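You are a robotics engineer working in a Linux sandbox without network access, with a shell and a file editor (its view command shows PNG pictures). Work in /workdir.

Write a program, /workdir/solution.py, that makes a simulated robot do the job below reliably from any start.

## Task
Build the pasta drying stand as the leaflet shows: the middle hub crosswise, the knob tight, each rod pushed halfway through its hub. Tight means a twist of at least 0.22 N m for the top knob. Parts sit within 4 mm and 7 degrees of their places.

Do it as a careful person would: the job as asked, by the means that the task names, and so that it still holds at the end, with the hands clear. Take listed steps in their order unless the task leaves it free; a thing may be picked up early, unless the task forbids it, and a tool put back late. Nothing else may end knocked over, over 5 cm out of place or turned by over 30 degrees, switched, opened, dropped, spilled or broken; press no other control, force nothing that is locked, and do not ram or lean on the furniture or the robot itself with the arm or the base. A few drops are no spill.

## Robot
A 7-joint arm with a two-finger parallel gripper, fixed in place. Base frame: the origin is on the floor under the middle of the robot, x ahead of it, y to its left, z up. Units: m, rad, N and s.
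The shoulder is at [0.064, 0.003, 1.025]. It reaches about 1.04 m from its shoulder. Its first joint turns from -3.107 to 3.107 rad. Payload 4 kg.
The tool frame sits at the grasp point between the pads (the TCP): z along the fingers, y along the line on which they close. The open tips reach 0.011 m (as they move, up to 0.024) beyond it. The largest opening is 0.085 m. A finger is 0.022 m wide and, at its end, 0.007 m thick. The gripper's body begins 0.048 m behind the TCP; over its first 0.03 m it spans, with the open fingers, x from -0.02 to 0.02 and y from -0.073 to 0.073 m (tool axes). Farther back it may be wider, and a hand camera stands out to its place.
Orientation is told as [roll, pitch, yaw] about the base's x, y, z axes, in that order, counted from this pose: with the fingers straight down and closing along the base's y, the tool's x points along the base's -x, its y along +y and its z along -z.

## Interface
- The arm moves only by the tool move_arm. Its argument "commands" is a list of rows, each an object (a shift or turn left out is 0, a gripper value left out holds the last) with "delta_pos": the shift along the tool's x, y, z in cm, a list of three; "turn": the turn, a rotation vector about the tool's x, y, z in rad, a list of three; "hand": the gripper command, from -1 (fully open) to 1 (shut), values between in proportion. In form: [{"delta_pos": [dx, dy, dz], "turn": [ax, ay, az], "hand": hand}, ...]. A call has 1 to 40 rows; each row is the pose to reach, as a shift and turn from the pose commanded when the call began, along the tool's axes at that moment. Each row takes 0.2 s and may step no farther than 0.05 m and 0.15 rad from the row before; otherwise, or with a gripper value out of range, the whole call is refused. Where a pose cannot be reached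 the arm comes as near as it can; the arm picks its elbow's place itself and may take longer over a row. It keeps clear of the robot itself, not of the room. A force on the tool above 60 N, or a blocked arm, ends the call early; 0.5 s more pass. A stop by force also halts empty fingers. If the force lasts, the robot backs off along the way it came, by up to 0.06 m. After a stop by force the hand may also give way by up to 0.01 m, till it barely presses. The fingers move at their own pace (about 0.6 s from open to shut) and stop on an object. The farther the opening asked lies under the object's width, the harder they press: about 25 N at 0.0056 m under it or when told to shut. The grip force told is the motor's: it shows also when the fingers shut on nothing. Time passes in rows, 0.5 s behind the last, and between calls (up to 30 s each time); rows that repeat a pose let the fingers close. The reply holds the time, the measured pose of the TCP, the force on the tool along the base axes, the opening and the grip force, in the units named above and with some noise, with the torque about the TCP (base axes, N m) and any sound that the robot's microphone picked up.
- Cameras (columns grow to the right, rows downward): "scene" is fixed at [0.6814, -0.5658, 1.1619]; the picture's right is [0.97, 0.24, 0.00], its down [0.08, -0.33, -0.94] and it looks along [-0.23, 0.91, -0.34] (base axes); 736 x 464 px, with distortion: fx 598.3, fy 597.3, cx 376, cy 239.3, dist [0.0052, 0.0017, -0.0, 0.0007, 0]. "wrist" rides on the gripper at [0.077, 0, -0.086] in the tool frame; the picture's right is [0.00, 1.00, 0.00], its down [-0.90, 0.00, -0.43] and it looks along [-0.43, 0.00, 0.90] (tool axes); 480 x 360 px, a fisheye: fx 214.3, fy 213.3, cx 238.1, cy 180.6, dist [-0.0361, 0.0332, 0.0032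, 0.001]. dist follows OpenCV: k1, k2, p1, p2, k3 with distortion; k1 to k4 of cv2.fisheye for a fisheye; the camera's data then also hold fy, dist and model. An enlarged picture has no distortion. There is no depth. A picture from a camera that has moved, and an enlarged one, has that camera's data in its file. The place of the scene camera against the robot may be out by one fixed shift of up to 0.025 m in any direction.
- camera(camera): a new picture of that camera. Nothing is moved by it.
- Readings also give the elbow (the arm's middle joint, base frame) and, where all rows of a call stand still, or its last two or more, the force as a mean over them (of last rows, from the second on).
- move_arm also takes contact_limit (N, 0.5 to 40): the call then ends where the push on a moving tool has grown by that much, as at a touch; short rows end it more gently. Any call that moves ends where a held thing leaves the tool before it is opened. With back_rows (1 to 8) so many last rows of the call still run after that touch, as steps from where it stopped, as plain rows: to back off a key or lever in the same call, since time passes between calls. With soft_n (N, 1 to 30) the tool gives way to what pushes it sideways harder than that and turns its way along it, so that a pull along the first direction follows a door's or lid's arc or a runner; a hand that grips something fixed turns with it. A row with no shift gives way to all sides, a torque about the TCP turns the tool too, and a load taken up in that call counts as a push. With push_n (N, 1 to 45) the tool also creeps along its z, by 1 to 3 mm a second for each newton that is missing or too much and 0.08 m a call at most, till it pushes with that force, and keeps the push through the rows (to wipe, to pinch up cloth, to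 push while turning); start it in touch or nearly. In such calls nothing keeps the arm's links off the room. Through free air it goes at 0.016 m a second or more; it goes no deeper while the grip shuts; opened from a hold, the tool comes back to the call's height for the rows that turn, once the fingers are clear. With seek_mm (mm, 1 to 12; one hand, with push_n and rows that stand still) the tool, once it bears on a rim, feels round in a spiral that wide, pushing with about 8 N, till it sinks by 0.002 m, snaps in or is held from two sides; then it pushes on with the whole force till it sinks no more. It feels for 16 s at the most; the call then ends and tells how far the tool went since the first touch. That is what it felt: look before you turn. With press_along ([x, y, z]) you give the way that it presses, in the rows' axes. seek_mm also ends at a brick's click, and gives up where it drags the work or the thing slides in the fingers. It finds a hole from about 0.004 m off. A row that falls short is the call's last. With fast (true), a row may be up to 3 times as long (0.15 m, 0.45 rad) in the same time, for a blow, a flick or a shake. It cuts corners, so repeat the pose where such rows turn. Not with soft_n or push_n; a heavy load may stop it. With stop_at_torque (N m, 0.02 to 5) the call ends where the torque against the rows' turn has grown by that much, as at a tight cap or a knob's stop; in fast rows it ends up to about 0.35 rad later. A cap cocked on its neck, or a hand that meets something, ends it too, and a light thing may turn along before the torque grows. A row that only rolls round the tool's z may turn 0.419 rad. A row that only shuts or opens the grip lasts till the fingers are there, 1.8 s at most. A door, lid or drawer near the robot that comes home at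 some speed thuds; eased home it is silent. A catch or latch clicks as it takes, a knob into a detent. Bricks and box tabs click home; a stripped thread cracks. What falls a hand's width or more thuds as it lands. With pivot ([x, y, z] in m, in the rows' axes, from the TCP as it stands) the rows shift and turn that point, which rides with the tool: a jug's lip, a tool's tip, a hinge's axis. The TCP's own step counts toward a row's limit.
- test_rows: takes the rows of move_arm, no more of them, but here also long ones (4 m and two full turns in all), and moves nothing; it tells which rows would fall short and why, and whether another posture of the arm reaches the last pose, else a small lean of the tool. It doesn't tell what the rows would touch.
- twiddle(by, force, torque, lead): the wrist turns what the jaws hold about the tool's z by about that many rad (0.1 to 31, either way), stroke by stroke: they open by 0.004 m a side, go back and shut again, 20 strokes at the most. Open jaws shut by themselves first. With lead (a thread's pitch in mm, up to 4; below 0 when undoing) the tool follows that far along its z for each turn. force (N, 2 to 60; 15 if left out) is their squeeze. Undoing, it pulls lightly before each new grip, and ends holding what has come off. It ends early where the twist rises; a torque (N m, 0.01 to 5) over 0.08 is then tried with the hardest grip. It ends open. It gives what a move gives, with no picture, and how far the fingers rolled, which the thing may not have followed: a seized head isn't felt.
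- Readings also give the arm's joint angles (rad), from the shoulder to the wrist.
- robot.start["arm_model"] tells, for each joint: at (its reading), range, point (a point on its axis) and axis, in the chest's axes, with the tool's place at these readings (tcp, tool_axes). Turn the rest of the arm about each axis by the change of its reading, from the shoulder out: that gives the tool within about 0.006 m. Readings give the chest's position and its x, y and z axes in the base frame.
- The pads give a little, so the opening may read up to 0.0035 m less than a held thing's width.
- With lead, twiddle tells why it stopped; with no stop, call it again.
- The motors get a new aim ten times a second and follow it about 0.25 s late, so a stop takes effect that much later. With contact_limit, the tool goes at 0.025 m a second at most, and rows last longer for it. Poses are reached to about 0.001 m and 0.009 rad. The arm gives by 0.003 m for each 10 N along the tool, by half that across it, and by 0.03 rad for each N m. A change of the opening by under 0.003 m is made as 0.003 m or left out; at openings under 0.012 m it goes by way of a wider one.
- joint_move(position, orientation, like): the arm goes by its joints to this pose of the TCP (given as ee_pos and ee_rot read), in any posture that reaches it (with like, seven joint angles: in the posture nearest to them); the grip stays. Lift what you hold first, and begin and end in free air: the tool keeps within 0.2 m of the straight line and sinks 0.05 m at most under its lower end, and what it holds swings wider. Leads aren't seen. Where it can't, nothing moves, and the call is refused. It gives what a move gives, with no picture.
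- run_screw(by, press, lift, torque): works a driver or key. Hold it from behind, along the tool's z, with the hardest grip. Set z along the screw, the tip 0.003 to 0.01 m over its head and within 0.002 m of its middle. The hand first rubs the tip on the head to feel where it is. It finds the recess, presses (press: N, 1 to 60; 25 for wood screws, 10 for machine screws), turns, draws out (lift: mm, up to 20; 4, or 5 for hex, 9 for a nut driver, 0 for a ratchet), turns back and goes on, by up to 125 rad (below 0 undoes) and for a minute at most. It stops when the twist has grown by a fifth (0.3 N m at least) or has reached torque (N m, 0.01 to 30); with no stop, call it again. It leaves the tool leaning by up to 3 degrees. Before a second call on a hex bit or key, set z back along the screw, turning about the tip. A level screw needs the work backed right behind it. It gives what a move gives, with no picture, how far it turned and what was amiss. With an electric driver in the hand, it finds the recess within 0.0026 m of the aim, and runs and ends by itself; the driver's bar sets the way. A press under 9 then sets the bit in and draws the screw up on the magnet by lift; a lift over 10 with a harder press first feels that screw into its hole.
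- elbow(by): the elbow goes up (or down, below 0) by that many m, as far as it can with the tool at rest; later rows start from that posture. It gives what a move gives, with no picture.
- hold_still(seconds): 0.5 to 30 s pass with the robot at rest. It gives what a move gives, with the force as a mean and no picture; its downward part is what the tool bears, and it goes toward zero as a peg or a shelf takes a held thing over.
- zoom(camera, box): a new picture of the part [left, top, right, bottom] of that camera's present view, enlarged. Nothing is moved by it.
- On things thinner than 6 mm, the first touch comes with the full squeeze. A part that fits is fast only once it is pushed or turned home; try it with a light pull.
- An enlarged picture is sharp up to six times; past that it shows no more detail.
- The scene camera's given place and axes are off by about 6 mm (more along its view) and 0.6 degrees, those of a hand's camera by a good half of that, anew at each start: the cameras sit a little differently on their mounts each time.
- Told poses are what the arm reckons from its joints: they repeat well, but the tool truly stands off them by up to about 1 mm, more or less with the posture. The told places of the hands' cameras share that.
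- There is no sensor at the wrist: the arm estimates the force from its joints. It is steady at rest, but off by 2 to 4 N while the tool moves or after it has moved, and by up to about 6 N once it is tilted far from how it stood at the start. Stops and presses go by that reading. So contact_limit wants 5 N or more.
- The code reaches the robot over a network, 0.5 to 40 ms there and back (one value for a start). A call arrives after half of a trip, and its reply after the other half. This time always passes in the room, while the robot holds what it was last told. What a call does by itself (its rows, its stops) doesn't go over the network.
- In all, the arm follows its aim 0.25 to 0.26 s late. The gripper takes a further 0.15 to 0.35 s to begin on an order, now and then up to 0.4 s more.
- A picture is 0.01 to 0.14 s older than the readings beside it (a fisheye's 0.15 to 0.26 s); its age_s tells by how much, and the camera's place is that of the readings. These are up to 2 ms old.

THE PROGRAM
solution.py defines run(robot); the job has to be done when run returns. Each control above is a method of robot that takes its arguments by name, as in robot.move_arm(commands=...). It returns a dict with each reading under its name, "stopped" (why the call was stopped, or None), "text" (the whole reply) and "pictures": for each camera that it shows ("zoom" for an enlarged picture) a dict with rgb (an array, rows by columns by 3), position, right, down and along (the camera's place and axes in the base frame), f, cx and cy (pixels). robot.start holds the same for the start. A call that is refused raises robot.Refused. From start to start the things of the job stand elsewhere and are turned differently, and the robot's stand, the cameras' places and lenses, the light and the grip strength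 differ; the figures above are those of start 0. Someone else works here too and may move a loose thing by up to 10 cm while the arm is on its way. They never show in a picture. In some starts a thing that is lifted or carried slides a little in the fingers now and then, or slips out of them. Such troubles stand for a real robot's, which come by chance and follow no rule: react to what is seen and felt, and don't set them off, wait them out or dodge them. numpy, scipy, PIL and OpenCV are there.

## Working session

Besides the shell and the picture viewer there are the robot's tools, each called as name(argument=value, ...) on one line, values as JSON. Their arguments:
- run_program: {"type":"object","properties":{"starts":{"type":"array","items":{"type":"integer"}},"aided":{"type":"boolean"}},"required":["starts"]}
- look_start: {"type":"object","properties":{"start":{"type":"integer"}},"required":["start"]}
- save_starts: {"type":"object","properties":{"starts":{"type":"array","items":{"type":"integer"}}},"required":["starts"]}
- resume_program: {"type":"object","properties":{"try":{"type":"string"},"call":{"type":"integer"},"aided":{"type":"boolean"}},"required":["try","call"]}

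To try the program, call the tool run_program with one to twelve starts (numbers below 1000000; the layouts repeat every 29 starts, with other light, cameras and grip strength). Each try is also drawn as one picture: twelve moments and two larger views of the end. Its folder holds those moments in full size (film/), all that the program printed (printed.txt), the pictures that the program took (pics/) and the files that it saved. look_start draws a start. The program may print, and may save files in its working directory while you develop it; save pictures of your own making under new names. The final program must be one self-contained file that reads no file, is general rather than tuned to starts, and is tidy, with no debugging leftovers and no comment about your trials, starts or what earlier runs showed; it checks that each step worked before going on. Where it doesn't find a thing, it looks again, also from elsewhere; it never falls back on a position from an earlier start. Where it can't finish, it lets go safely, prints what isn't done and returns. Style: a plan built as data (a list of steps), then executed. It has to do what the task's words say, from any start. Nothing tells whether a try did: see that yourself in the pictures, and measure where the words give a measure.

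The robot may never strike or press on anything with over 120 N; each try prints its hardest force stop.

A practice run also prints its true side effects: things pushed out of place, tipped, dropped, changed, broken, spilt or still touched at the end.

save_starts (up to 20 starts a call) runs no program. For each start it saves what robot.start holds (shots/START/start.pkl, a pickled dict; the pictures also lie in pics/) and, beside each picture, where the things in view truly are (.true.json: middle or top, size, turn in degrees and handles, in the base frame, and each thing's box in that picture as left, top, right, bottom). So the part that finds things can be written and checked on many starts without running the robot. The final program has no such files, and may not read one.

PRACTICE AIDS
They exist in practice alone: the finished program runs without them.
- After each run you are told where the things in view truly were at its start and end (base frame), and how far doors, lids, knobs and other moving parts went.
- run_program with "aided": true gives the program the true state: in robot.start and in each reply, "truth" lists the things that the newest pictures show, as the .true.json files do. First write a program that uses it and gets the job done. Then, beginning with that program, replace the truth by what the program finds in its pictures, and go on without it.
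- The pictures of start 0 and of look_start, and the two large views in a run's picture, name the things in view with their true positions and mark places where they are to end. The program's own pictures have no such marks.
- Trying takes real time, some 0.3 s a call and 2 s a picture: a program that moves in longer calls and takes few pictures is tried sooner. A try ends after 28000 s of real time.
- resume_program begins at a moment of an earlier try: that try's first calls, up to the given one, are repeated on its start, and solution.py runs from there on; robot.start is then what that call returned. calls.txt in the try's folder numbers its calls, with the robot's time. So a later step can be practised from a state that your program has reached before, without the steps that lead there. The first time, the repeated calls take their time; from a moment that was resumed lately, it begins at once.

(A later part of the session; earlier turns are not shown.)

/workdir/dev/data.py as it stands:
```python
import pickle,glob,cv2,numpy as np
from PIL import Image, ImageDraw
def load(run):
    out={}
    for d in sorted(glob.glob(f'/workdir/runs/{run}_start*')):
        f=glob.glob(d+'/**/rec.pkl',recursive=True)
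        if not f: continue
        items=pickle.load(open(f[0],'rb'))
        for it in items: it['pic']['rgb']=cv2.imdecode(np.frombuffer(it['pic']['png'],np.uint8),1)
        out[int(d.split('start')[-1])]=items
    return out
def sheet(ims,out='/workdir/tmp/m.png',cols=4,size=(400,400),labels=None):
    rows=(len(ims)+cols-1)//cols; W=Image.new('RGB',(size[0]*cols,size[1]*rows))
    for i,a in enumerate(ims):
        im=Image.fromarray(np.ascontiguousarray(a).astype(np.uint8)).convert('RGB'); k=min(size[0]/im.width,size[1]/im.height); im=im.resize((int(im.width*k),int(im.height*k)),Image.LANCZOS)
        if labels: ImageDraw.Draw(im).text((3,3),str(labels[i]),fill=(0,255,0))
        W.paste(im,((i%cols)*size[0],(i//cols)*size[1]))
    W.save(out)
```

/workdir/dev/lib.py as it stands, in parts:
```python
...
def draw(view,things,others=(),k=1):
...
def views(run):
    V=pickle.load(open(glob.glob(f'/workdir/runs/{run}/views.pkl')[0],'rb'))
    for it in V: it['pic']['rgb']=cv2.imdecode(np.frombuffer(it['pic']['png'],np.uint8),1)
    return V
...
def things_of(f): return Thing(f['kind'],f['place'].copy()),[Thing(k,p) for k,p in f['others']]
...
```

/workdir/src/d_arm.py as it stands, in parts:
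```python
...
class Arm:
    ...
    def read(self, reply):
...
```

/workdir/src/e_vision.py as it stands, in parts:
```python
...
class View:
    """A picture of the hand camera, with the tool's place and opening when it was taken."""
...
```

run_program(starts=[100,119,121,124,143,118,122,123,125,126], aided=true)

```text
start 100: the program ran to its end; ended at 959 s after 647 calls; force stops 0; side effects: none; picture: runs/021_start100/film.png
truly, at the start (base frame, m): marble foot middle [0.417, 0.555, 0.89], turned -36.0 degrees; collar middle [0.231, 0.57, 0.77], turned 125.0 degrees; hub middle [0.108, 0.637, 0.766], turned -40.0 degrees; collar middle [0.268, 0.523, 0.77], turned -43.0 degrees; hub middle [0.207, 0.712, 0.766], turned 113.0 degrees; collar middle [0.242, 0.64, 0.77], turned -47.0 degrees; hub middle [0.239, 0.796, 0.766], turned 163.0 degrees; drying rod middle [0.509, 0.383, 0.771], turned -45.0 degrees; drying rod middle [0.535, 0.357, 0.771], turned -45.0 degrees; drying rod middle [0.561, 0.331, 0.771], turned -45.0 degrees; drying rod middle [0.587, 0.304, 0.771], turned -45.0 degrees; drying rod middle [0.613, 0.278, 0.771], turned -45.0 degrees; drying rod middle [0.639, 0.252, 0.771], turned -45.0 degrees; top knob middle [0.256, 0.464, 0.769], turned 112.0 degrees
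truly, at the end (base frame, m): marble foot middle [0.416, 0.556, 0.89], turned -36.0 degrees; collar middle [0.416, 0.555, 0.904], turned 142.0 degrees; hub middle [0.416, 0.555, 0.872], turned -40.0 degrees; collar middle [0.416, 0.556, 0.84], turned -36.0 degrees; hub middle [0.416, 0.556, 0.936], turned 54.0 degrees; collar middle [0.415, 0.555, 0.968], turned -37.0 degrees; hub middle [0.416, 0.556, 1.0], turned 143.0 degrees; drying rod middle [0.401, 0.569, 0.871], turned -39.0 degrees; drying rod middle [0.432, 0.543, 0.871], turned -39.0 degrees; drying rod middle [0.427, 0.572, 0.935], turned 54.0 degrees; drying rod middle [0.404, 0.539, 0.935], turned 54.0 degrees; drying rod middle [0.399, 0.568, 0.999], turned -36.0 degrees; drying rod middle [0.432, 0.544, 0.999], turned -37.0 degrees; top knob middle [0.416, 0.556, 1.031], turned 72.0 degrees
see that every rod is still halfway through: the hand did not get where it should
see that every rod is still halfway through: the hand did not get where it should
The stand is built.

start 119: the program ran to its end; ended at 1043 s after 720 calls; force stops 0; side effects: none; picture: runs/021_start119/film.png
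truly, at the start (base frame, m): marble foot middle [0.489, 0.304, 0.89], turned -139.0 degrees; collar middle [0.17, 0.378, 0.77], turned 26.0 degrees; hub middle [0.152, 0.456, 0.766], turned -40.0 degrees; collar middle [0.335, 0.471, 0.77], turned -135.0 degrees; hub middle [0.216, 0.52, 0.766], turned -46.0 degrees; collar middle [0.302, 0.655, 0.77], turned -52.0 degrees; hub middle [0.238, 0.576, 0.766], turned 133.0 degrees; drying rod middle [0.554, 0.203, 0.771], turned -45.0 degrees; drying rod middle [0.58, 0.177, 0.771], turned -45.0 degrees; drying rod middle [0.606, 0.151, 0.771], turned -45.0 degrees; drying rod middle [0.632, 0.124, 0.771], turned -45.0 degrees; drying rod middle [0.658, 0.098, 0.771], turned -45.0 degrees; drying rod middle [0.684, 0.072, 0.771], turned -45.0 degrees; top knob middle [0.396, 0.181, 0.769], turned -30.0 degrees; pasta board middle [0.428, 0.329, 0.756], turned -45.0 degrees; pasta stand leaflet middle [0.611, 0.512, 0.873], turned -45.0 degrees
truly, at the end (base frame, m): marble foot middle [0.49, 0.304, 0.89], turned -139.0 degrees; collar middle [0.489, 0.304, 0.84], turned 43.0 degrees; hub middle [0.489, 0.304, 0.872], turned -48.0 degrees; collar middle [0.489, 0.304, 0.904], turned -139.0 degrees; hub middle [0.489, 0.304, 0.936], turned -139.0 degrees; collar middle [0.489, 0.304, 0.968], turned -49.0 degrees; hub middle [0.489, 0.304, 1.0], turned 131.0 degrees; drying rod middle [0.476, 0.319, 0.871], turned -49.0 degrees; drying rod middle [0.502, 0.289, 0.871], turned -49.0 degrees; drying rod middle [0.505, 0.317, 0.935], turned -139.0 degrees; drying rod middle [0.474, 0.289, 0.935], turned 41.0 degrees; drying rod middle [0.476, 0.318, 0.999], turned -49.0 degrees; drying rod middle [0.502, 0.288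, 0.999], turned -49.0 degrees; top knob middle [0.49, 0.304, 1.031], turned -75.0 degrees; pasta board middle [0.428, 0.329, 0.756], turned -45.0 degrees
put the top hub on the post: the part slipped out of the fingers
The stand is built.

start 121: the program ran to its end; ended at 955 s after 644 calls; force stops 0; side effects: none; picture: runs/021_start121/film.png
truly, at the start (base frame, m): marble foot middle [0.364, 0.424, 0.89], turned 178.0 degrees; collar middle [0.034, 0.559, 0.77], turned 164.0 degrees; hub middle [0.097, 0.5, 0.766], turned -40.0 degrees; collar middle [0.325, 0.235, 0.77], turned -171.0 degrees; hub middle [0.161, 0.564, 0.766], turned -46.0 degrees; collar middle [0.237, 0.52, 0.77], turned -130.0 degrees; hub middle [0.219, 0.702, 0.766], turned 167.0 degrees; drying rod middle [0.499, 0.248, 0.771], turned -45.0 degrees; drying rod middle [0.525, 0.222, 0.771], turned -45.0 degrees; drying rod middle [0.552, 0.195, 0.771], turned -45.0 degrees; drying rod middle [0.578, 0.169, 0.771], turned -45.0 degrees; drying rod middle [0.604, 0.143, 0.771], turned -45.0 degrees; drying rod middle [0.63, 0.117, 0.771], turned -45.0 degrees; top knob middle [0.215, 0.343, 0.769], turned 93.0 degrees; pasta board middle [0.373, 0.373, 0.756], turned -45.0 degrees; pasta stand leaflet middle [0.611, 0.512, 0.873], turned -45.0 degrees
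truly, at the end (base frame, m): marble foot middle [0.364, 0.423, 0.89], turned 178.0 degrees; collar middle [0.364, 0.424, 0.968], turned 176.0 degrees; hub middle [0.364, 0.423, 0.936], turned -92.0 degrees; collar middle [0.364, 0.423, 0.84], turned 177.0 degrees; hub middle [0.364, 0.424, 0.872], turned 178.0 degrees; collar middle [0.364, 0.423, 0.904], turned -92.0 degrees; hub middle [0.364, 0.423, 1.0], turned 178.0 degrees; drying rod middle [0.383, 0.422, 0.871], turned -3.0 degrees; drying rod middle [0.344, 0.425, 0.871], turned -2.0 degrees; drying rod middle [0.365, 0.444, 0.935], turned -93.0 degrees; drying rod middle [0.363, 0.404, 0.935], turned -93.0 degrees; drying rod middle [0.344, 0.424, 0.999], turned -2.0 degrees; drying rod middle [0.384, 0.422, 0.999], turned -2.0 degrees; top knob middle [0.364, 0.423, 1.031], turned 46.0 degrees; pasta board middle [0.373, 0.373, 0.756], turned -45.0 degrees
The stand is built.

start 124: the program ran to its end; ended at 1147 s after 810 calls; force stops 0; side effects: none; picture: runs/021_start124/film.png
truly, at the start (base frame, m): marble foot middle [0.43, 0.257, 0.89], turned -28.0 degrees; collar middle [0.285, 0.534, 0.77], turned -32.0 degrees; hub middle [0.091, 0.408, 0.766], turned 54.0 degrees; collar middle [0.317, 0.339, 0.77], turned 139.0 degrees; hub middle [0.18, 0.484, 0.766], turned -46.0 degrees; collar middle [0.361, 0.593, 0.753], turned 28.0 degrees; hub middle [0.204, 0.566, 0.766], turned -88.0 degrees; drying rod middle [0.518, 0.168, 0.771], turned -45.0 degrees; drying rod middle [0.544, 0.141, 0.771], turned -45.0 degrees; drying rod middle [0.571, 0.115, 0.771], turned -45.0 degrees; drying rod middle [0.597, 0.089, 0.771], turned -45.0 degrees; drying rod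 middle [0.623, 0.063, 0.771], turned -45.0 degrees; drying rod middle [0.649, 0.037, 0.771], turned -45.0 degrees; top knob middle [0.277, 0.199, 0.769], turned -78.0 degrees
truly, at the end (base frame, m): marble foot middle [0.43, 0.257, 0.89], turned -29.0 degrees; collar middle [0.43, 0.257, 0.84], turned -29.0 degrees; hub middle [0.43, 0.258, 1.0], turned -29.0 degrees; collar middle [0.43, 0.257, 0.904], turned 150.0 degrees; hub middle [0.43, 0.257, 0.872], turned -29.0 degrees; collar middle [0.43, 0.257, 0.968], turned 151.0 degrees; hub middle [0.43, 0.257, 0.936], turned -119.0 degrees; drying rod middle [0.413, 0.266, 0.871], turned -29.0 degrees; drying rod middle [0.448, 0.248, 0.871], turned -30.0 degrees; drying rod middle [0.44, 0.275, 0.935], turned -119.0 degrees; drying rod middle [0.42, 0.24, 0.935], turned -119.0 degrees; drying rod middle [0.448, 0.247, 0.999], turned -30.0 degrees; drying rod middle [0.412, 0.267, 0.999], turned -29.0 degrees; top knob middle [0.43, 0.257, 1.031], turned -118.0 degrees; pasta board middle [0.393, 0.293, 0.756], turned -45.0 degrees
push the second rod of the lowest hub halfway through: the rod cannot be gripped
push the second rod of the top hub halfway through: the part slipped out of the fingers
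The stand is built.

start 143: the program ran to its end; ended at 642 s after 384 calls; force stops 0; side effects: none; picture: runs/021_start143/film.png
truly, at the start (base frame, m): marble foot middle [0.29, 0.339, 0.89], turned -50.0 degrees; collar middle [0.078, 0.684, 0.77], turned 35.0 degrees; hub middle [0.064, 0.532, 0.766], turned -40.0 degrees; collar middle [0.093, 0.581, 0.77], turned -108.0 degrees; hub middle [0.285, 0.596, 0.766], turned 85.0 degrees; collar middle [-0.014, 0.584, 0.77], turned -173.0 degrees; hub middle [0.237, 0.691, 0.766], turned 167.0 degrees; drying rod middle [0.467, 0.281, 0.771], turned -45.0 degrees; drying rod middle [0.494, 0.255, 0.771], turned -45.0 degrees; drying rod middle [0.52, 0.229, 0.771], turned -45.0 degrees; drying rod middle [0.546, 0.203, 0.771], turned -45.0 degrees; drying rod middle [0.573, 0.177, 0.771], turned -45.0 degrees; drying rod middle [0.599, 0.151, 0.771], turned -45.0 degrees; top knob middle [0.146, 0.389, 0.769], turned 163.0 degrees; pasta board middle [0.341, 0.407, 0.756], turned -45.0 degrees
truly, at the end (base frame, m): marble foot middle [0.29, 0.339, 0.89], turned -50.0 degrees; collar middle [0.29, 0.339, 0.904], turned 39.0 degrees; hub middle [0.29, 0.339, 0.936], turned -140.0 degrees; collar middle [0.289, 0.339, 0.84], turned -140.0 degrees; hub middle [0.29, 0.339, 0.872], turned 130.0 degrees; collar middle [0.29, 0.339, 0.968], turned 129.0 degrees; hub middle [0.29, 0.339, 1.0], turned 130.0 degrees; drying rod middle [0.466, 0.281, 0.771], turned -45.0 degrees; drying rod middle [0.494, 0.255, 0.771], turned -45.0 degrees; drying rod middle [0.52, 0.229, 0.771], turned -45.0 degrees; drying rod middle [0.546, 0.203, 0.771], turned -45.0 degrees; drying rod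 middle [0.573, 0.177, 0.771], turned -45.0 degrees; drying rod middle [0.599, 0.151, 0.771], turned -45.0 degrees; top knob middle [0.29, 0.339, 1.031], turned 135.0 degrees; pasta board middle [0.341, 0.407, 0.756], turned -45.0 degrees
push the first rod of the lowest hub halfway through: the hand did not get where it should
push the first rod of the lowest hub halfway through: the hand did not get where it should
push the first rod of the lowest hub halfway through: the hand did not get where it should
push the first rod of the lowest hub halfway through: the hand did not get where it should
push the first rod of the lowest hub halfway through: the hand did not get where it should
push the first rod of the lowest hub halfway through: the hand did not get where it should
push the first rod of the lowest hub halfway through: the hand did not get where it should
push the first rod of the lowest hub halfway through: the hand did not get where it should
Not done: push the first rod of the lowest hub halfway through; push the second rod of the lowest hub halfway through; push the first rod of the middle hub halfway through; push the second rod of the middle hub halfway through; push the first rod of the top hub halfway through; push the second rod of the top hub halfway through; see that every rod is still halfway through

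start 118: the program ran to its end; ended at 252 s after 182 calls; force stops 0; side effects: none; picture: runs/021_start118/film.png
truly, at the start (base frame, m): marble foot middle [0.466, 0.326, 0.89], turned -134.0 degrees; collar middle [0.275, 0.561, 0.77], turned 28.0 degrees; hub middle [0.137, 0.466, 0.766], turned -40.0 degrees; collar middle [0.175, 0.378, 0.77], turned 43.0 degrees; hub middle [0.201, 0.529, 0.766], turned -46.0 degrees; collar middle [0.334, 0.551, 0.77], turned -25.0 degrees; hub middle [0.219, 0.621, 0.766], turned 9.0 degrees; drying rod middle [0.537, 0.21, 0.771], turned -45.0 degrees; drying rod middle [0.563, 0.184, 0.771], turned -45.0 degrees; drying rod middle [0.589, 0.157, 0.771], turned -45.0 degrees; drying rod middle [0.615, 0.131, 0.771], turned -45.0 degrees; drying rod middle [0.641, 0.104, 0.771], turned -45.0 degrees; drying rod middle [0.667, 0.078, 0.771], turned -45.0 degrees; top knob middle [0.279, 0.271, 0.769], turned 106.0 degrees; pasta board middle [0.412, 0.337, 0.756], turned -45.0 degrees
truly, at the end (base frame, m): marble foot middle [0.466, 0.326, 0.89], turned -134.0 degrees; collar middle [0.275, 0.561, 0.77], turned 28.0 degrees; hub middle [0.137, 0.466, 0.766], turned -40.0 degrees; collar middle [0.175, 0.378, 0.77], turned 43.0 degrees; hub middle [0.201, 0.529, 0.766], turned -46.0 degrees; collar middle [0.334, 0.551, 0.77], turned -25.0 degrees; hub middle [0.219, 0.621, 0.766], turned 9.0 degrees; drying rod middle [0.537, 0.21, 0.771], turned -45.0 degrees; drying rod middle [0.563, 0.184, 0.771], turned -45.0 degrees; drying rod middle [0.589, 0.157, 0.771], turned -45.0 degrees; drying rod middle [0.615, 0.131, 0.771], turned -45.0 degrees; drying rod middle [0.641, 0.104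, 0.771], turned -45.0 degrees; drying rod middle [0.667, 0.078, 0.771], turned -45.0 degrees; top knob middle [0.279, 0.271, 0.769], turned 106.0 degrees; pasta board middle [0.412, 0.337, 0.756], turned -45.0 degrees
find the foot and the parts: the hand did not get where it should
find the foot and the parts: the hand did not get where it should
find the foot and the parts: the hand did not get where it should
find the foot and the parts: the hand did not get where it should
find the foot and the parts: the hand did not get where it should
find the foot and the parts: the hand did not get where it should
find the foot and the parts: the hand did not get where it should
find the foot and the parts: the hand did not get where it should
Not done: find the foot and the parts; put the first collar on the post; put the lowest hub on the post; put the second collar on the post; put the middle hub on the post, crosswise; put the third collar on the post; put the top hub on the post; screw the knob on, tight; push the first rod of the lowest hub halfway through; push the second rod of the lowest hub halfway through; push the first rod of the middle hub halfway through; push the second rod of the middle hub halfway through; push the first rod of the top hub halfway through; push the second rod of the top hub halfway through; see that every rod is still halfway through

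start 122: the program ran to its end; ended at 985 s after 630 calls; force stops 0; side effects: none; picture: runs/021_start122/film.png
truly, at the start (base frame, m): marble foot middle [0.482, 0.235, 0.89], turned 137.0 degrees; collar middle [0.323, 0.281, 0.77], turned -62.0 degrees; hub middle [0.152, 0.385, 0.766], turned -40.0 degrees; collar middle [0.345, 0.175, 0.77], turned -88.0 degrees; hub middle [0.216, 0.449, 0.766], turned -46.0 degrees; collar middle [0.337, 0.566, 0.77], turned 166.0 degrees; hub middle [0.166, 0.537, 0.766], turned -91.0 degrees; drying rod middle [0.554, 0.132, 0.771], turned -45.0 degrees; drying rod middle [0.58, 0.106, 0.771], turned -45.0 degrees; drying rod middle [0.606, 0.08, 0.771], turned -45.0 degrees; drying rod middle [0.632, 0.054, 0.771], turned -45.0 degrees; drying rod middle [0.658, 0.028, 0.771], turned -45.0 degrees; drying rod middle [0.684, 0.001, 0.771], turned -45.0 degrees; top knob middle [0.382, 0.089, 0.769], turned 146.0 degrees; pasta board middle [0.428, 0.258, 0.756], turned -45.0 degrees; pasta stand leaflet middle [0.611, 0.441, 0.873], turned -45.0 degrees
truly, at the end (base frame, m): marble foot middle [0.438, 0.143, 0.81], turned -147.0 degrees; collar middle [0.425, 0.191, 0.818], turned 32.0 degrees; hub middle [0.449, 0.099, 0.803], turned -170.0 degrees; collar middle [0.441, 0.13, 0.808], turned -170.0 degrees; hub middle [0.433, 0.16, 0.813], turned 34.0 degrees; collar middle [0.457, 0.069, 0.798], turned -143.0 degrees; hub middle [0.466, 0.039, 0.792], turned 36.0 degrees; drying rod middle [0.322, 0.134, 0.776], turned 45.0 degrees; drying rod middle [0.437, 0.081, 0.875], turned -119.0 degrees; drying rod middle [0.632, 0.054, 0.771], turned -45.0 degrees; drying rod middle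 [0.658, 0.028, 0.771], turned -45.0 degrees; drying rod middle [0.684, 0.001, 0.771], turned -45.0 degrees; top knob middle [0.473, 0.009, 0.787], turned -17.0 degrees; pasta board middle [0.428, 0.258, 0.756], turned -45.0 degrees
push the first rod of the middle hub halfway through: the rod does not go into its hole
push the first rod of the middle hub halfway through: the rod does not go into its hole
push the first rod of the middle hub halfway through: the rod does not go into its hole
push the first rod of the middle hub halfway through: the hand did not get where it should
push the first rod of the middle hub halfway through: the hand did not get where it should
push the first rod of the middle hub halfway through: the hand did not get where it should
push the first rod of the middle hub halfway through: the held part is not to be made out
push the first rod of the middle hub halfway through: the stand is not where it was
draw the hand clear: the hand did not get where it should
draw the hand clear: the part slipped out of the fingers
Not done: push the first rod of the middle hub halfway through; push the second rod of the middle hub halfway through; push the first rod of the top hub halfway through; push the second rod of the top hub halfway through; see that every rod is still halfway through

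start 123: the program ran to its end; ended at 974 s after 655 calls; force stops 0; side effects: none; picture: runs/021_start123/film.png
truly, at the start (base frame, m): marble foot middle [0.476, 0.416, 0.89], turned -156.0 degrees; collar middle [0.305, 0.395, 0.77], turned 22.0 degrees; hub middle [0.152, 0.527, 0.766], turned -40.0 degrees; collar middle [0.116, 0.618, 0.77], turned 168.0 degrees; hub middle [0.216, 0.59, 0.766], turned -46.0 degrees; collar middle [0.223, 0.684, 0.77], turned -118.0 degrees; hub middle [0.32, 0.722, 0.766], turned -21.0 degrees; drying rod middle [0.554, 0.274, 0.771], turned -45.0 degrees; drying rod middle [0.58, 0.247, 0.771], turned -45.0 degrees; drying rod middle [0.606, 0.221, 0.771], turned -45.0 degrees; drying rod middle [0.632, 0.195, 0.771], turned -45.0 degrees; drying rod middle [0.658, 0.169, 0.771], turned -45.0 degrees; drying rod middle [0.684, 0.143, 0.771], turned -45.0 degrees; top knob middle [0.426, 0.205, 0.769], turned 37.0 degrees; pasta board middle [0.428, 0.4, 0.756], turned -45.0 degrees
truly, at the end (base frame, m): marble foot middle [0.476, 0.416, 0.89], turned -156.0 degrees; collar middle [0.476, 0.416, 0.84], turned 24.0 degrees; hub middle [0.476, 0.417, 0.872], turned 114.0 degrees; collar middle [0.475, 0.417, 0.968], turned -155.0 degrees; hub middle [0.476, 0.416, 0.936], turned -160.0 degrees; collar middle [0.476, 0.416, 0.904], turned -153.0 degrees; hub middle [0.476, 0.417, 1.0], turned -65.0 degrees; drying rod middle [0.485, 0.399, 0.871], turned -66.0 degrees; drying rod middle [0.469, 0.434, 0.871], turned -66.0 degrees; drying rod middle [0.495, 0.423, 0.935], turned 21.0 degrees; drying rod middle [0.457, 0.41, 0.935], turned 20.0 degrees; drying rod middle [0.468, 0.435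, 0.999], turned -65.0 degrees; drying rod middle [0.484, 0.398, 0.999], turned -65.0 degrees; top knob middle [0.476, 0.416, 1.031], turned -3.0 degrees; pasta board middle [0.428, 0.4, 0.756], turned -45.0 degrees
The stand is built.

start 125: the program ran to its end; ended at 279 s after 212 calls; force stops 0; side effects: none; picture: runs/021_start125/film.png
truly, at the start (base frame, m): marble foot middle [0.426, 0.361, 0.89], turned -145.0 degrees; collar middle [0.235, 0.604, 0.77], turned -31.0 degrees; hub middle [0.102, 0.503, 0.766], turned -40.0 degrees; collar middle [0.328, 0.595, 0.77], turned -114.0 degrees; hub middle [0.221, 0.513, 0.766], turned 62.0 degrees; collar middle [0.299, 0.666, 0.77], turned 45.0 degrees; hub middle [0.19, 0.706, 0.766], turned -54.0 degrees; drying rod middle [0.504, 0.251, 0.771], turned -45.0 degrees; drying rod middle [0.53, 0.224, 0.771], turned -45.0 degrees; drying rod middle [0.557, 0.198, 0.771], turned -45.0 degrees; drying rod middle [0.583, 0.172, 0.771], turned -45.0 degrees; drying rod middle [0.609, 0.146, 0.771], turned -45.0 degrees; drying rod middle [0.635, 0.12, 0.771], turned -45.0 degrees; top knob middle [0.15, 0.428, 0.769], turned 97.0 degrees; pasta board middle [0.378, 0.376, 0.756], turned -45.0 degrees
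truly, at the end (base frame, m): marble foot middle [0.426, 0.361, 0.89], turned -145.0 degrees; collar middle [0.235, 0.604, 0.77], turned -31.0 degrees; hub middle [0.102, 0.503, 0.766], turned -40.0 degrees; collar middle [0.328, 0.595, 0.77], turned -114.0 degrees; hub middle [0.221, 0.513, 0.766], turned 62.0 degrees; collar middle [0.299, 0.666, 0.77], turned 45.0 degrees; hub middle [0.19, 0.706, 0.766], turned -54.0 degrees; drying rod middle [0.504, 0.251, 0.771], turned -45.0 degrees; drying rod middle [0.53, 0.224, 0.771], turned -45.0 degrees; drying rod middle [0.557, 0.198, 0.771], turned -45.0 degrees; drying rod middle [0.583, 0.172, 0.771], turned -45.0 degrees; drying rod middle [0.609, 0.146, 0.771], turned -45.0 degrees; drying rod middle [0.635, 0.12, 0.771], turned -45.0 degrees; top knob middle [0.15, 0.428, 0.769], turned 97.0 degrees; pasta board middle [0.378, 0.376, 0.756], turned -45.0 degrees
find the foot and the parts: the hand did not get where it should
find the foot and the parts: the hand did not get where it should
find the foot and the parts: the hand did not get where it should
find the foot and the parts: the hand did not get where it should
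find the foot and the parts: the hand did not get where it should
find the foot and the parts: the hand did not get where it should
find the foot and the parts: the hand did not get where it should
find the foot and the parts: the hand did not get where it should
Not done: find the foot and the parts; put the first collar on the post; put the lowest hub on the post; put the second collar on the post; put the middle hub on the post, crosswise; put the third collar on the post; put the top hub on the post; screw the knob on, tight; push the first rod of the lowest hub halfway through; push the second rod of the lowest hub halfway through; push the first rod of the middle hub halfway through; push the second rod of the middle hub halfway through; push the first rod of the top hub halfway through; push the second rod of the top hub halfway through; see that every rod is still halfway through

start 126: the program ran to its end; ended at 940 s after 618 calls; force stops 0; side effects: none; picture: runs/021_start126/film.png
truly, at the start (base frame, m): marble foot middle [0.327, 0.515, 0.89], turned 46.0 degrees; collar middle [0.289, 0.392, 0.77], turned 155.0 degrees; hub middle [0.081, 0.527, 0.766], turned -40.0 degrees; collar middle [0.26, 0.616, 0.77], turned -159.0 degrees; hub middle [0.145, 0.59, 0.766], turned -46.0 degrees; collar middle [0.537, 0.388, 0.77], turned -100.0 degrees; hub middle [0.16, 0.701, 0.766], turned 22.0 degrees; drying rod middle [0.483, 0.274, 0.771], turned -45.0 degrees; drying rod middle [0.509, 0.247, 0.771], turned -45.0 degrees; drying rod middle [0.535, 0.221, 0.771], turned -45.0 degrees; drying rod middle [0.561, 0.195, 0.771], turned -45.0 degrees; drying rod middle [0.588, 0.169, 0.771], turned -45.0 degrees; drying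 rod middle [0.614, 0.143, 0.771], turned -45.0 degrees; top knob middle [0.184, 0.39, 0.769], turned 160.0 degrees; pasta board middle [0.357, 0.4, 0.756], turned -45.0 degrees; pasta stand leaflet middle [0.54, 0.582, 0.873], turned -45.0 degrees
truly, at the end (base frame, m): marble foot middle [0.327, 0.515, 0.89], turned 46.0 degrees; collar middle [0.327, 0.514, 0.84], turned -132.0 degrees; hub middle [0.327, 0.515, 0.872], turned -45.0 degrees; collar middle [0.327, 0.514, 0.968], turned -134.0 degrees; hub middle [0.327, 0.515, 0.936], turned -133.0 degrees; collar middle [0.326, 0.515, 0.904], turned -46.0 degrees; hub middle [0.326, 0.515, 1.0], turned 136.0 degrees; drying rod middle [0.313, 0.53, 0.871], turned -44.0 degrees; drying rod middle [0.342, 0.501, 0.871], turned -44.0 degrees; drying rod middle [0.494, 0.294, 0.757], turned 1.0 degrees; drying rod middle [0.34, 0.529, 0.935], turned 47.0 degrees; drying rod middle [0.312, 0.501, 0.935], turned 47.0 degrees; drying rod middle [0.312, 0.528, 0.999], turned -44.0 degrees; top knob middle [0.327, 0.515, 1.031], turned 112.0 degrees; pasta board middle [0.357, 0.4, 0.756], turned -45.0 degrees
push the first rod of the middle hub halfway through: the part slipped out of the fingers
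push the first rod of the top hub halfway through: the part slipped out of the fingers
push the second rod of the top hub halfway through: no rod can be taken
push the second rod of the top hub halfway through: no rod can be taken
push the second rod of the top hub halfway through: no rod can be taken
push the second rod of the top hub halfway through: no rod can be taken
push the second rod of the top hub halfway through: no rod can be taken
push the second rod of the top hub halfway through: no rod can be taken
push the second rod of the top hub halfway through: no rod can be taken
push the second rod of the top hub halfway through: no rod can be taken
Not done: push the second rod of the top hub halfway through; see that every rod is still halfway through
```

```bash
cd /workdir; for s in 143 118 125 100; do echo "== $s"; n=$(grep -n "TROUBLE the hand" runs/021_start$s/log.txt | head -1 | cut -d: -f1); sed -n "$((n-3)),$((n+3))p" runs/021_start$s/log.txt | cut -c1-150; c=$(sed -n "${n}p" runs/021_start$s/log.txt | sed 's/.*#\([0-9]*\).*/\1/'); awk -v c=$c '$1>c-6 && $1<=c+3' runs/021_start$s/q.txt | cut -c1-330; done
```

```text
== 143
 584.4 #312    hold v55 rod 0.99 [134.2 234.1 947.7] moved [-0.4  0.   1. ] [ 0.4 -0.2  0.1] err [ 1.2  0.1 -0.3] tilt 90 ends [ 1.4 -1.9]
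 584.4 #313    best/1 v59 hub 0.93 [290.1 339.4 871.8] moved [0.9 0.  0. ] [ 0.   0.  -0.8] err [ 0.1  0.4 -0.2] tilt 0
 584.4 #313    go [153 256 882] [ 40 -20  15]
 587.1 #314     TROUBLE the hand did not get where it should
 587.1 #314   start_rod 
 587.1 #314    fetch 
 587.1 #314    go [145 250 957] [ 40 -20  15]
314 move_arm 3 [0.1202, 0.2231, 0.9469] [1.787, 0.073, -0.065, 2.264, 0.466, 1.061, -1.377] [1.8, 1.3, -2.2] 0.0097 ["out of reach, approached as far as the arm can: row 2 (row 2: the arm would meet the robot's body; short by 0.022 m and 0.0 rad)"]
315 move_arm 2 [0.1454, 0.2497, 0.9565] [1.707, 0.105, -0.012, 2.182, 0.468, 1.072, -1.258] [3.1, 0.2, -3.6] 0.0097 []
== 118
  81.8 #70     best/9 v39 rod 0.17 [739.3 197.7 771.2] moved [-0. -0. -0.] [-0. -0.  0.] err [98.3 93.7  0.2] tilt 90 ends [0.2 0.3]
  81.8 #70     best/11 v39 rod 0.19 [739.5 215.5 771.3] moved [ 0.2 17.8  0.1] [-0.  -0.   0.1] err [ 98.5 111.5   0.3] tilt 90 ends [0.3 0.4]
  81.8 #70    go [  62  367 1058] [39  0 25]
  95.0 #74     TROUBLE the hand did not get where it should
  95.0 #74   search 
  95.0 #74    go [ 183  491 1068] [39  0 11]
  96.0 #76     TROUBLE the hand did not get where it should
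71 elbow 0 [0.238, 0.1892, 1.059] [0.386, -0.459, -0.278, 2.213, -0.162, 0.937, 0.077] [1.3, 0.9, -2.7] 0.0853 ['out of reach, approached as far as the arm can: row 1']
72 move_arm 5 [0.1496, 0.2776, 1.0583] [0.265, -0.478, -0.803, 2.105, -0.204, 0.972, -0.321] [2.6, -0.5, -1.2] 0.0853 []
73 elbow 0 [0.1498, 0.2774, 1.0581] [1.232, -0.258, -0.284, 2.119, 0.298, 0.993, -0.967] [0.4, -0.1, -0.4] 0.0853 ['out of reach, approached as far as the arm can: row 1']
74 move_arm 5 [0.0774, 0.3515, 1.0577] [2.761, -0.079, 0.84, 1.97, 0.527, 1.129, -1.447] [1.0, -2.6, -0.8] 0.0853 ["out of reach, approached as far as the arm can: row 4 (row 4: the arm would meet the robot's body; short by 0.009 m and 0.0 rad)"]
76 move_arm 4 [0.106, 0.3888, 1.0615] [2.628, 0.047, 0.983, 1.854, 0.312, 1.066, -1.107] [-0.1, -1.1, -1.0] 0.0853 ["out of reach, approached as far as the arm can: row 2 (row 2: the arm would meet the robot's body; short by 0.012 m and 0.017 rad)"]
77 joint_move 0 [0.1062, 0.3889, 1.0614] [1.745, 0.049, 0.045, 1.834, 0.365, 1.084, -1.175] [1.0, 0.2, -0.7] 0.0853 []
== 125
 100.2 #83     best/9 v42 rod 0.32 [159.6 615.  770.8] moved [ 0.2 -0.7 -0.1] [-0.  -0.  -1.2] err [-344.4  364.    -0.2] tilt 90 ends [-0.3 -0.1]
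 100.2 #83     best/11 v42 rod 0.39 [179.7 593.2 770.9] moved [ 20.1 -21.8   0.1] [0. 0. 0.] err [-324.3  342.2   -0.1] tilt 90 ends [-0.2 -0. ]
 100.2 #83    go [  26  400 1064] [45  0 25]
 113.3 #88     TROUBLE the hand did not get where it should
 113.3 #88   search 
 113.3 #88    go [ 150  524 1075] [45  0 11]
 114.4 #90     TROUBLE the hand did not get where it should
84 elbow 0 [0.2038, 0.2226, 1.0639] [1.007, -0.414, -0.099, 2.194, 0.119, 0.942, -0.372] [1.4, -1.5, -0.7] 0.0851 ['out of reach, approached as far as the arm can: row 1']
85 move_arm 5 [0.1154, 0.3117, 1.0636] [0.932, -0.223, -0.623, 2.047, 0.216, 0.969, -0.874] [0.4, -0.7, -0.3] 0.0851 []
86 elbow 0 [0.1155, 0.3114, 1.0637] [0.934, -0.225, -0.618, 2.049, 0.213, 0.967, -0.871] [0.5, -1.0, -0.3] 0.0851 ['out of reach, approached as far as the arm can: row 1']
87 joint_move 0 [0.1154, 0.3112, 1.0641] [1.667, -0.187, -0.058, 2.063, 0.403, 1.031, -1.11] [0.0, -0.1, -1.4] 0.0851 []
88 move_arm 5 [0.0707, 0.3559, 1.063] [2.594, -0.089, 0.667, 1.97, 0.517, 1.101, -1.346] [1.6, -1.3, -0.1] 0.0851 ["out of reach, approached as far as the arm can: row 3 (row 3: the arm would meet the robot's body; short by 0.031 m and 0.0 rad)"]
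90 move_arm 4 [0.0906, 0.397, 1.0668] [2.485, 0.037, 0.792, 1.84, 0.319, 1.059, -1.04] [-0.3, -1.0, 0.1] 0.0851 ["out of reach, approached as far as the arm can: row 2 (row 2: the arm would meet the robot's body; short by 0.017 m and 0.017 rad)"]
91 joint_move 0 [0.0908, 0.3972, 1.0671] [1.901, 0.04, 0.178, 1.826, 0.347, 1.07, -1.075] [0.1, -1.6, -0.4] 0.0851 []
== 100
 919.3 #614   is_centred 
 919.3 #614    go [ 249  576 1010] [53  0 25]
 920.4 #615     !! move_arm stopped in row 1: the arm was blocked (forearm on the robot's body) None [0.2534, 0.3868, 0.9469] 0.0236  
 921.4 #616     TROUBLE the hand did not get where it should
 921.4 #616   is_centred 
 921.4 #616    go [247 381 946] [53  0 25]
 923.0 #617    measure_end 
612 move_arm 5 [0.253, 0.3871, 0.947] [1.592, 0.223, 0.321, 2.082, 0.438, 0.559, -1.101] [-3.8, -1.4, 0.1] 0.0236 []
615 move_arm 4 [0.2534, 0.3868, 0.9469] [1.592, 0.223, 0.321, 2.082, 0.438, 0.557, -1.101] [-3.3, -1.9, -0.3] 0.0236 []
617 move_arm 5 [0.246, 0.3816, 0.9459] [1.323, 0.155, 0.141, 2.168, 0.23, 0.403, -0.456] [0.3, -0.7, 1.6] 0.0236 []
```

```bash
cd /workdir && awk '/second rod of the lowest/{f=1} f' runs/021_start122/log.txt | grep -v "measure_\|fetch\|search\|before\|look_again" | cut -c1-170 | head -60
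```

```text
 628.8 #350  carry_out ===== push the second rod of the lowest hub halfway through (real 866)
 628.8 #350   start_rod 
 630.7 #351     go [581 106 837] [45  0 16]
 634.4 #355      best/9 v70 rod 1.00 [579.8 105.3 771.2] moved [-1.  -0.1  0.2] [ 0. -0. -0.] err [-0.2 -0.7  0.2] tilt 90 ends [0.1 0.3]
 634.4 #355      best/1 v70 rod 1.00 [579.7 105.3 771.4] moved [-0.1 -0.1  0.2] [ 0. -0. -0.] err [-0.3 -0.7  0.4] tilt 90 ends [0.3 0.4]
 634.4 #356       best/9 v71 rod 0.96 [579.6 105.1 771.4] moved [-0.1 -0.2 -0. ] [0. 0. 0.] err [-0.4 -0.9  0.4] tilt 90 ends [0.3 0.4]
 634.4 #359       fit v72 rod 0.99 [580.2 105.6 769.1] moved [ 0.7  0.4 -2.3] [ 0.3 -0.3  0. ] err [ 0.2 -0.4 -1.9] tilt 90 ends [-2.8 -1. ]
 634.4 #359     go [581 106 835] [45  0 16]
 636.5 #360     close_on rod [592 117 783] [45  0 16] w 0.010 cost 5.05
 642.0 #363    go [381  98 960] [47  0 16]
 646.9 #371      fit v76 rod 0.95 [371.3  86.3 947.2] moved [ 0.5 -0.   0.3] [-0.4  0.3  0.2] err [ 0.3 -0.7 -1.8] tilt 90 ends [-0.9 -1.7]
 646.9 #371    hold v75 rod 0.95 [371.3  86.3 947.2] moved [ 0.8 -0.2  0.2] [ 0.1 -0.   0.1] err [ 0.3 -0.7 -1.8] tilt 90 ends [-0.9 -1.7]
 646.9 #372    best/1 v79 hub 0.91 [481.9 235.7 871.4] moved [ 0.  -0.2  0. ] [ 0.   0.  -0.4] err [-0.1 -0.3 -0.6] tilt 0
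 646.9 #372    go [386 106 885] [47  0 16]
 653.1 #376    push_rod 
 655.7 #379     best/1 v80 hub 0.83 [482.1 235.7 871.4] moved [ 0.2 -0.1  0. ] [0.  0.  0.1] err [ 0.1 -0.3 -0.6] tilt 0
 655.7 #379    push_rod 
 659.1 #382     best/1 v81 hub 0.94 [481.9 235.7 871.4] moved [ 0.  -0.1  0. ] [0.  0.  0.1] err [-0.1 -0.3 -0.6] tilt 0
 659.1 #382    release 
 661.5 #384   stroke 
 662.7 #385    go [339  25 921] [47 20 18]
 665.2 #388     best/9 v82 rod 0.94 [412.  133.4 866.7] moved [-0.8  0.3 -1. ] [-0.   0.1  0.5] err [-1.   0.4 -1.3] tilt 92 ends [-0.3 -2.3]
 665.2 #388     best/1 v82 rod 0.94 [411.9 133.4 866.5] moved [-0.1 -0.  -0.2] [ 0. -0. -0.] err [-1.1  0.4 -1.5] tilt 92 ends [-0.5 -2.5]
 665.2 #389      best/9 v83 rod 0.97 [412.1 133.2 866.5] moved [ 0.2 -0.2 -0. ] [0. 0. 0.] err [-0.9  0.2 -1.5] tilt 92 ends [-0.5 -2.5]
 665.2 #389    go [339  25 920] [47 20 18]
 667.5 #390    close_on rod [338  49 871] [47 20 18] w 0.010 cost 6.19
 672.6 #393    push_rod 
 675.5 #394    push_rod 
 678.4 #395    push_rod 
 682.3 #398     best/1 v84 hub 0.88 [481.6 236.1 871.4] moved [-0.3  0.4  0. ] [0.  0.  0.3] err [-0.4  0.1 -0.6] tilt 0
 682.3 #398    release 
 685.8 #402    best/9 v85 rod 0.93 [496.7 221.6 871.3] moved [ 0.5 -0.2 -0. ] [0. 0. 0.] err [-0.3 -0.4  0.3] tilt 90 ends [0.3 0.3]
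 685.8 #402  carry_out ===== push the first rod of the middle hub halfway through (real 937)
 685.8 #402   start_rod 
 687.7 #403     go [601  73 832] [45  0 25]
 691.4 #407      best/9 v86 rod 0.99 [606.1  79.3 771.4] moved [-1.  -0.   0.3] [ 0. -0.  0.] err [ 0.1 -0.7  0.4] tilt 90 ends [0.3 0.4]
 691.4 #407      best/1 v86 rod 0.99 [606.2  79.4 771.6] moved [0.  0.1 0.3] [ 0. -0. -0.] err [ 0.2 -0.6  0.6] tilt 90 ends [0.6 0.7]
 691.4 #408       best/9 v87 rod 0.94 [605.8  78.8 771.6] moved [-0.3 -0.6 -0. ] [0. 0. 0.] err [-0.2 -1.2  0.6] tilt 90 ends [0.6 0.6]
 691.4 #411       fit v88 rod 0.99 [606.8  79.8 769.1] moved [ 1.1  0.8 -2.5] [ 0.3 -0.3  0. ] err [ 0.8 -0.2 -1.9] tilt 90 ends [-2.9 -0.9]
 691.4 #411     go [600  73 831] [45  0 26]
 693.6 #412     close_on rod [617  90 782] [45  0 26] w 0.010 cost 5.93
 699.1 #415    go [ 369  365 1023] [-42   0  25]
 714.1 #427      fit v92 rod 0.93 [ 356.5  375.2 1002.5] moved [-0.4  0.4 -7.7] [-2.3 -2.6 -0.1] err [ 0.5  0.2 -9.5] tilt 90 ends [-17.5  -1.5]
 714.1 #427    hold v91 rod 0.93 [ 356.5  375.2 1002.5] moved [-0.2  0.2 -7.6] [-2.3 -2.7  0.1] err [ 0.5  0.2 -9.5] tilt 90 ends [-17.5  -1.5]
 714.1 #428    best/1 v95 hub 0.92 [482.4 235.2 935.4] moved [0.6 0.3 0. ] [0.  0.  3.2] err [ 0.4  0.2 -0.6] tilt 0
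 714.1 #428    go [371 352 955] [-39   0  22]
 722.1 #434    push_rod 
 724.7 #437     best/1 v96 hub 0.87 [482.5 234.5 935.4] moved [ 0.1 -0.7  0. ] [ 0.   0.  -0.1] err [ 0.5 -0.5 -0.6] tilt 0
 724.7 #437    push_rod 
 726.2 #438     !! move_arm stopped in row 5: CONTACT None [0.4001, 0.3282, 0.9549] 0.0096  
 728.8 #440    set_down 
 728.8 #440     go [566 143 822] [45  0 22]
 751.0 #449     release 
 753.4 #451    TROUBLE the rod does not go into its hole
 753.4 #451   start_rod 
 754.6 #452     go [548 125 834] [45  0 25]
 756.5 #455      best/9 v97 rod 1.00 [553.  130.3 773.2] moved [-0.6 -1.2 -0. ] [-0.   0.   0.2] err [-1.  -1.7  2.2] tilt 90 ends [2.  2.5]
 756.5 #455      best/1 v97 rod 1.00 [553.  130.2 773.3] moved [-0. -0.  0.] [ 0. -0.  0.] err [-1.  -1.8  2.3] tilt 90 ends [2.  2.5]
 756.5 #456       best/9 v98 rod 0.94 [552.9 129.9 773.2] moved [-0.1 -0.3 -0.1] [0. 0. 0.] err [-1.1 -2.1  2.2] tilt 90 ends [1.9 2.4]
 756.5 #459       fit v99 rod 0.99 [554.5 131.5 768.6] moved [ 1.7  1.5 -4.7] [ 0.4 -0.4 -0. ] err [ 0.5 -0.5 -2.4] tilt 90 ends [-4.  -0.9]
```

```bash
cd /workdir && awk '$1>760' runs/021_start122/log.txt | grep -v "measure_\|fetch\|search\|before\|look_again\|best/9\| fit v" | cut -c1-150 | head -64 | tail -44; cat > tmp/st.py <<'E'
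import sys,re,glob,numpy as np
np.set_printoptions(precision=1,suppress=True,linewidth=200)
for f in sorted(glob.glob('runs/%s*/log.txt'%sys.argv[1])):
    L=open(f).read().split('\n'); out={'hold':[], 'lie':[]}
    for i,l in enumerate(L):
        if ' before ' in l and 'ends' in l:
            nxt=[m for m in L[i+1:i+3] if ' fit v' in m]
            if not nxt: continue
            g=lambda s:'%5.1f %5.1f'%tuple(map(float,s.split('ends [')[1].strip(' ]').split()))
            out['hold' if any(' hold v' in m for m in L[i+1:i+5]) else 'lie'].append(g(l)+' >'+g(nxt[0]))
    print(f[9:17],'hold',' | '.join(out['hold'][:7]))
E
python3 tmp/st.py 021
```

```text
 840.1 #521    TROUBLE the rod does not go into its hole
 840.1 #521   start_rod 
 841.3 #522     go [548 126 833] [45  0 25]
 843.3 #525      best/1 v114 rod 1.00 [553.3 130.9 772.6] moved [-0. -0.  0.] [ 0. -0.  0.] err [-0.7 -1.1  1.6] tilt 90 ends [1.1 2. ]
 843.3 #529     go [547 125 831] [45  0 26]
 847.0 #531     close_on rod [564 142 782] [45  0 26] w 0.010 cost 3.63
 852.5 #534    go [ 362  360 1022] [-39   0  25]
 867.9 #546    hold v119 rod 0.95 [ 351.8  368.3 1004.4] moved [-0.2 -0.  -5.9] [-1.8 -2.1  0. ] err [-0.2 -0.7 -8.6] tilt 89 ends [-13.3  -2.9]
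 867.9 #547    best/1 v123 hub 0.93 [482.6 235.  935.4] moved [-0.1  0.1  0. ] [ 0.   0.  -0.1] err [ 0.6 -0.  -0.6] tilt 0
 867.9 #547    go [371 353 953] [-40   0  22]
 875.9 #553    push_rod 
 878.4 #556     best/1 v124 hub 0.89 [483.  235.2 935.4] moved [0.4 0.2 0. ] [0. 0. 0.] err [ 1.   0.2 -0.6] tilt 0
 878.4 #556    push_rod 
 880.3 #557     !! move_arm stopped in row 6: CONTACT None [0.4027, 0.3266, 0.9526] 0.0096  
 883.0 #559    set_down 
 883.0 #559     go [565 142 820] [45  0 22]
 905.3 #568     release 
 907.9 #570    TROUBLE the rod does not go into its hole
 907.9 #570   start_rod 
 908.9 #571     go [548 125 834] [45  0 25]
 910.9 #574      best/1 v125 rod 1.00 [553.8 130.1 773.1] moved [-0.1 -0.1  0. ] [ 0. -0.  0.] err [-0.2 -1.9  2.1] tilt 90 ends [1.6 2.6]
 910.9 #578     go [548 124 832] [45  0 26]
 914.7 #580     close_on rod [565 141 782] [45  0 26] w 0.010 cost 3.65
 920.0 #583    go [ 363  360 1022] [-40   0  25]
 935.6 #595    hold v130 rod 0.95 [ 351.5  368.8 1004.3] moved [-0.3  0.2 -6.6] [-1.8 -2.1  0. ] err [ 0.5 -0.2 -7.7] tilt 90 ends [-13.8  -1.5]
 935.6 #596    best/1 v134 hub 0.92 [482.7 235.  935.4] moved [0.1 0.1 0. ] [0.  0.  0.1] err [ 0.7  0.  -0.6] tilt 0
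 935.6 #596    go [371 353 953] [-39   0  22]
 940.9 #599    push_rod 
 943.4 #602     best/1 v135 hub 0.88 [482.8 235.  935.4] moved [ 0.1 -0.1  0. ] [ 0.   0.  -0.1] err [ 0.8 -0.  -0.6] tilt 0
 943.4 #602    push_rod 
 945.4 #603     !! move_arm stopped in row 7: CONTACT None [0.4041, 0.3266, 0.9527] 0.0096  
 948.1 #605    set_down 
 948.1 #605     go [565 143 820] [45  0 23]
 958.4 #607      TROUBLE the hand did not get where it should
 958.4 #607   start_rod 
 958.4 #607    go [ 364  359 1028] [-39   0  22]
 959.6 #608     TROUBLE the hand did not get where it should
 959.6 #608   start_rod 
 959.6 #608    go [ 364  359 1028] [-39   0  22]
 962.0 #610     TROUBLE the hand did not get where it should
 962.0 #610   start_rod 
 962.0 #610    go [ 364  359 1028] [-39   0  22]
 964.0 #613     TROUBLE the held part is not to be made out
 964.0 #613   start_rod 
start100 hold   0.2   0.5 >  0.3   0.6 |  -1.1   0.0 >  0.2   0.1 |   1.2  -2.8 >  0.3  -2.1 |   0.4  -2.6 >  0.4  -2.3 |  -0.5  -0.9 > -0.3  -1.2 |  -0.4   0.2 > -0.1  -0.8
start118 hold 
start119 hold   0.3  -1.6 > -1.0  -0.6 |   4.2  -0.3 > -0.6   0.0 |   0.1   0.8 > -0.6   0.3 |   0.9  -1.0 > -0.6  -1.5 |  -0.6  -0.9 > -1.0  -0.9 |   0.6  -1.5 > -0.2  -1.9 |   1.1  -2.8 >  0.9  -3.1
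start121 hold  -2.3  -3.0 > -3.0  -1.3 |  -3.0  -2.2 > -1.8  -2.2 |  -3.3  -2.6 > -3.3  -2.1 |  -2.6  -2.4 > -2.3  -1.9 |  -2.3  -3.6 > -2.1  -3.1 |  -2.3  -0.9 > -2.0  -2.0
start122 hold  -1.8  -2.3 > -1.2  -1.8 |  -2.5  -0.8 > -0.9  -1.7 |  -1.2  -2.4 >-17.5  -1.5 |  -1.6  -2.8 >-13.5  -2.8 |   0.3 -14.3 > -1.1 -15.1 |  -1.2  -2.4 >-13.3  -2.9 |  -2.0  -1.0 >-13.8  -1.5
start123 hold   0.6   0.1 >  0.2  -0.5 |   1.1  -0.8 >  0.6  -1.3 |  -0.8  -2.0 > -0.6  -1.0 |  -0.6  -1.1 > -1.5  -0.9 |  -1.0   0.9 > -1.4  -0.3 |  -0.8  -0.2 > -1.6  -0.8
start124 hold   0.0  -2.7 > -1.8  -1.6 |  -0.6   0.4 > -2.0  -2.3 |  -0.5  -2.9 > -1.3  -2.7 |  -0.3  -2.2 > -1.6  -3.0 |  -0.6  -2.5 > -1.5  -4.4 |  -0.5  -4.7 > -0.8  -5.1
start125 hold 
start126 hold  -0.6  -1.1 > -0.2  -0.2 |  -1.1  -1.7 > -0.9  -0.1 |  -0.9  -2.3 > -0.8  -0.5 |  -2.0  -0.7 > -1.2  -0.5 |   0.4  -2.3 >  1.1  -1.6
start143 hold   0.5  -2.5 >  1.4  -1.9 |   1.4  -1.6 >  1.5  -1.3 |   1.6  -1.9 >  1.9  -1.8 |   1.5  -0.8 >  1.7  -0.8 |   1.0  -1.5 >  1.4  -1.5 |   1.4  -1.8 >  1.5  -1.7 |   1.1  -1.8 >  1.3  -1.5
```

```bash
cd /workdir && awk '$1>=603 && $1<=616' runs/021_start122/q.txt | cut -c1-330; grep -A1 -E "^ *(605|606|607|608|609|610)\b" runs/021_start122/calls.txt | cut -c1-160 | head; cat > tmp/a1.py <<'E'
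exec(open('dev/lib.py').read())
V=views('021_start122')
f=V[92]['fits'][0]
t,o=things_of(f)
ims=[draw(View(V[i]['pic'],V[i]['place'],f['mount'],V[i]['width']),[t],o) for i in (91,92,93,94)]
import glob
ims+=[cv2.imread(p)[...,::-1].copy() for p in sorted(glob.glob('runs/021_start122/film/*'))[-2:]]
sheet(ims,cols=3,size=(420,420),labels=list('abcdef'))
E
python3 tmp/a1.py
```

```text
603 move_arm 9 [0.4041, 0.3266, 0.9527] [1.112, 0.501, 0.157, 1.59, 0.353, 1.121, -1.827] [0.6, 0.2, -3.6] 0.0096 []
605 move_arm 6 [0.3749, 0.3492, 0.9516] [1.182, 0.511, 0.145, 1.576, 0.353, 1.154, -1.892] [8.9, -5.3, -4.5] 0.0096 []
606 move_arm 2 [0.3702, 0.3514, 0.9799] [1.168, 0.476, 0.134, 1.522, 0.319, 1.23, -1.85] [0.2, -0.8, -16.9] 0.0096 []
607 move_arm 4 [0.3107, 0.2971, 0.9865] [1.288, 0.307, 0.127, 1.787, 0.407, 1.18, -2.009] [6.7, 1.8, -4.3] 0.01 []
608 move_arm 3 [0.3099, 0.2939, 1.0355] [1.269, 0.255, 0.126, 1.679, 0.37, 1.332, -1.939] [0.1, 0.1, -19.5] 0.01 []
609 move_arm 4 [0.3631, 0.3589, 1.0486] [1.203, 0.438, 0.136, 1.365, 0.333, 1.436, -1.827] [-1.4, -0.1, -19.5] 0.01 []
610 move_arm 2 [0.3629, 0.362, 1.035] [1.211, 0.452, 0.134, 1.389, 0.344, 1.403, -1.843] [-2.9, 1.4, -5.7] 0.01 []
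611 move_arm 2 [0.3649, 0.3606, 1.0322] [1.215, 0.442, 0.14, 1.417, 0.354, 1.372, -1.864] [-1.8, 1.9, 3.0] 0.01 []
614 move_arm 2 [0.3632, 0.359, 1.029] [1.199, 0.447, 0.134, 1.414, 0.333, 1.377, -1.841] [-2.0, 2.7, 2.7] 0.01 []
605 948.1 s move_arm
606 957.1 s move_arm
607 958.4 s move_arm
608 959.6 s move_arm
609 961.1 s move_arm
610 962.0 s move_arm
611 963.0 s move_arm
```

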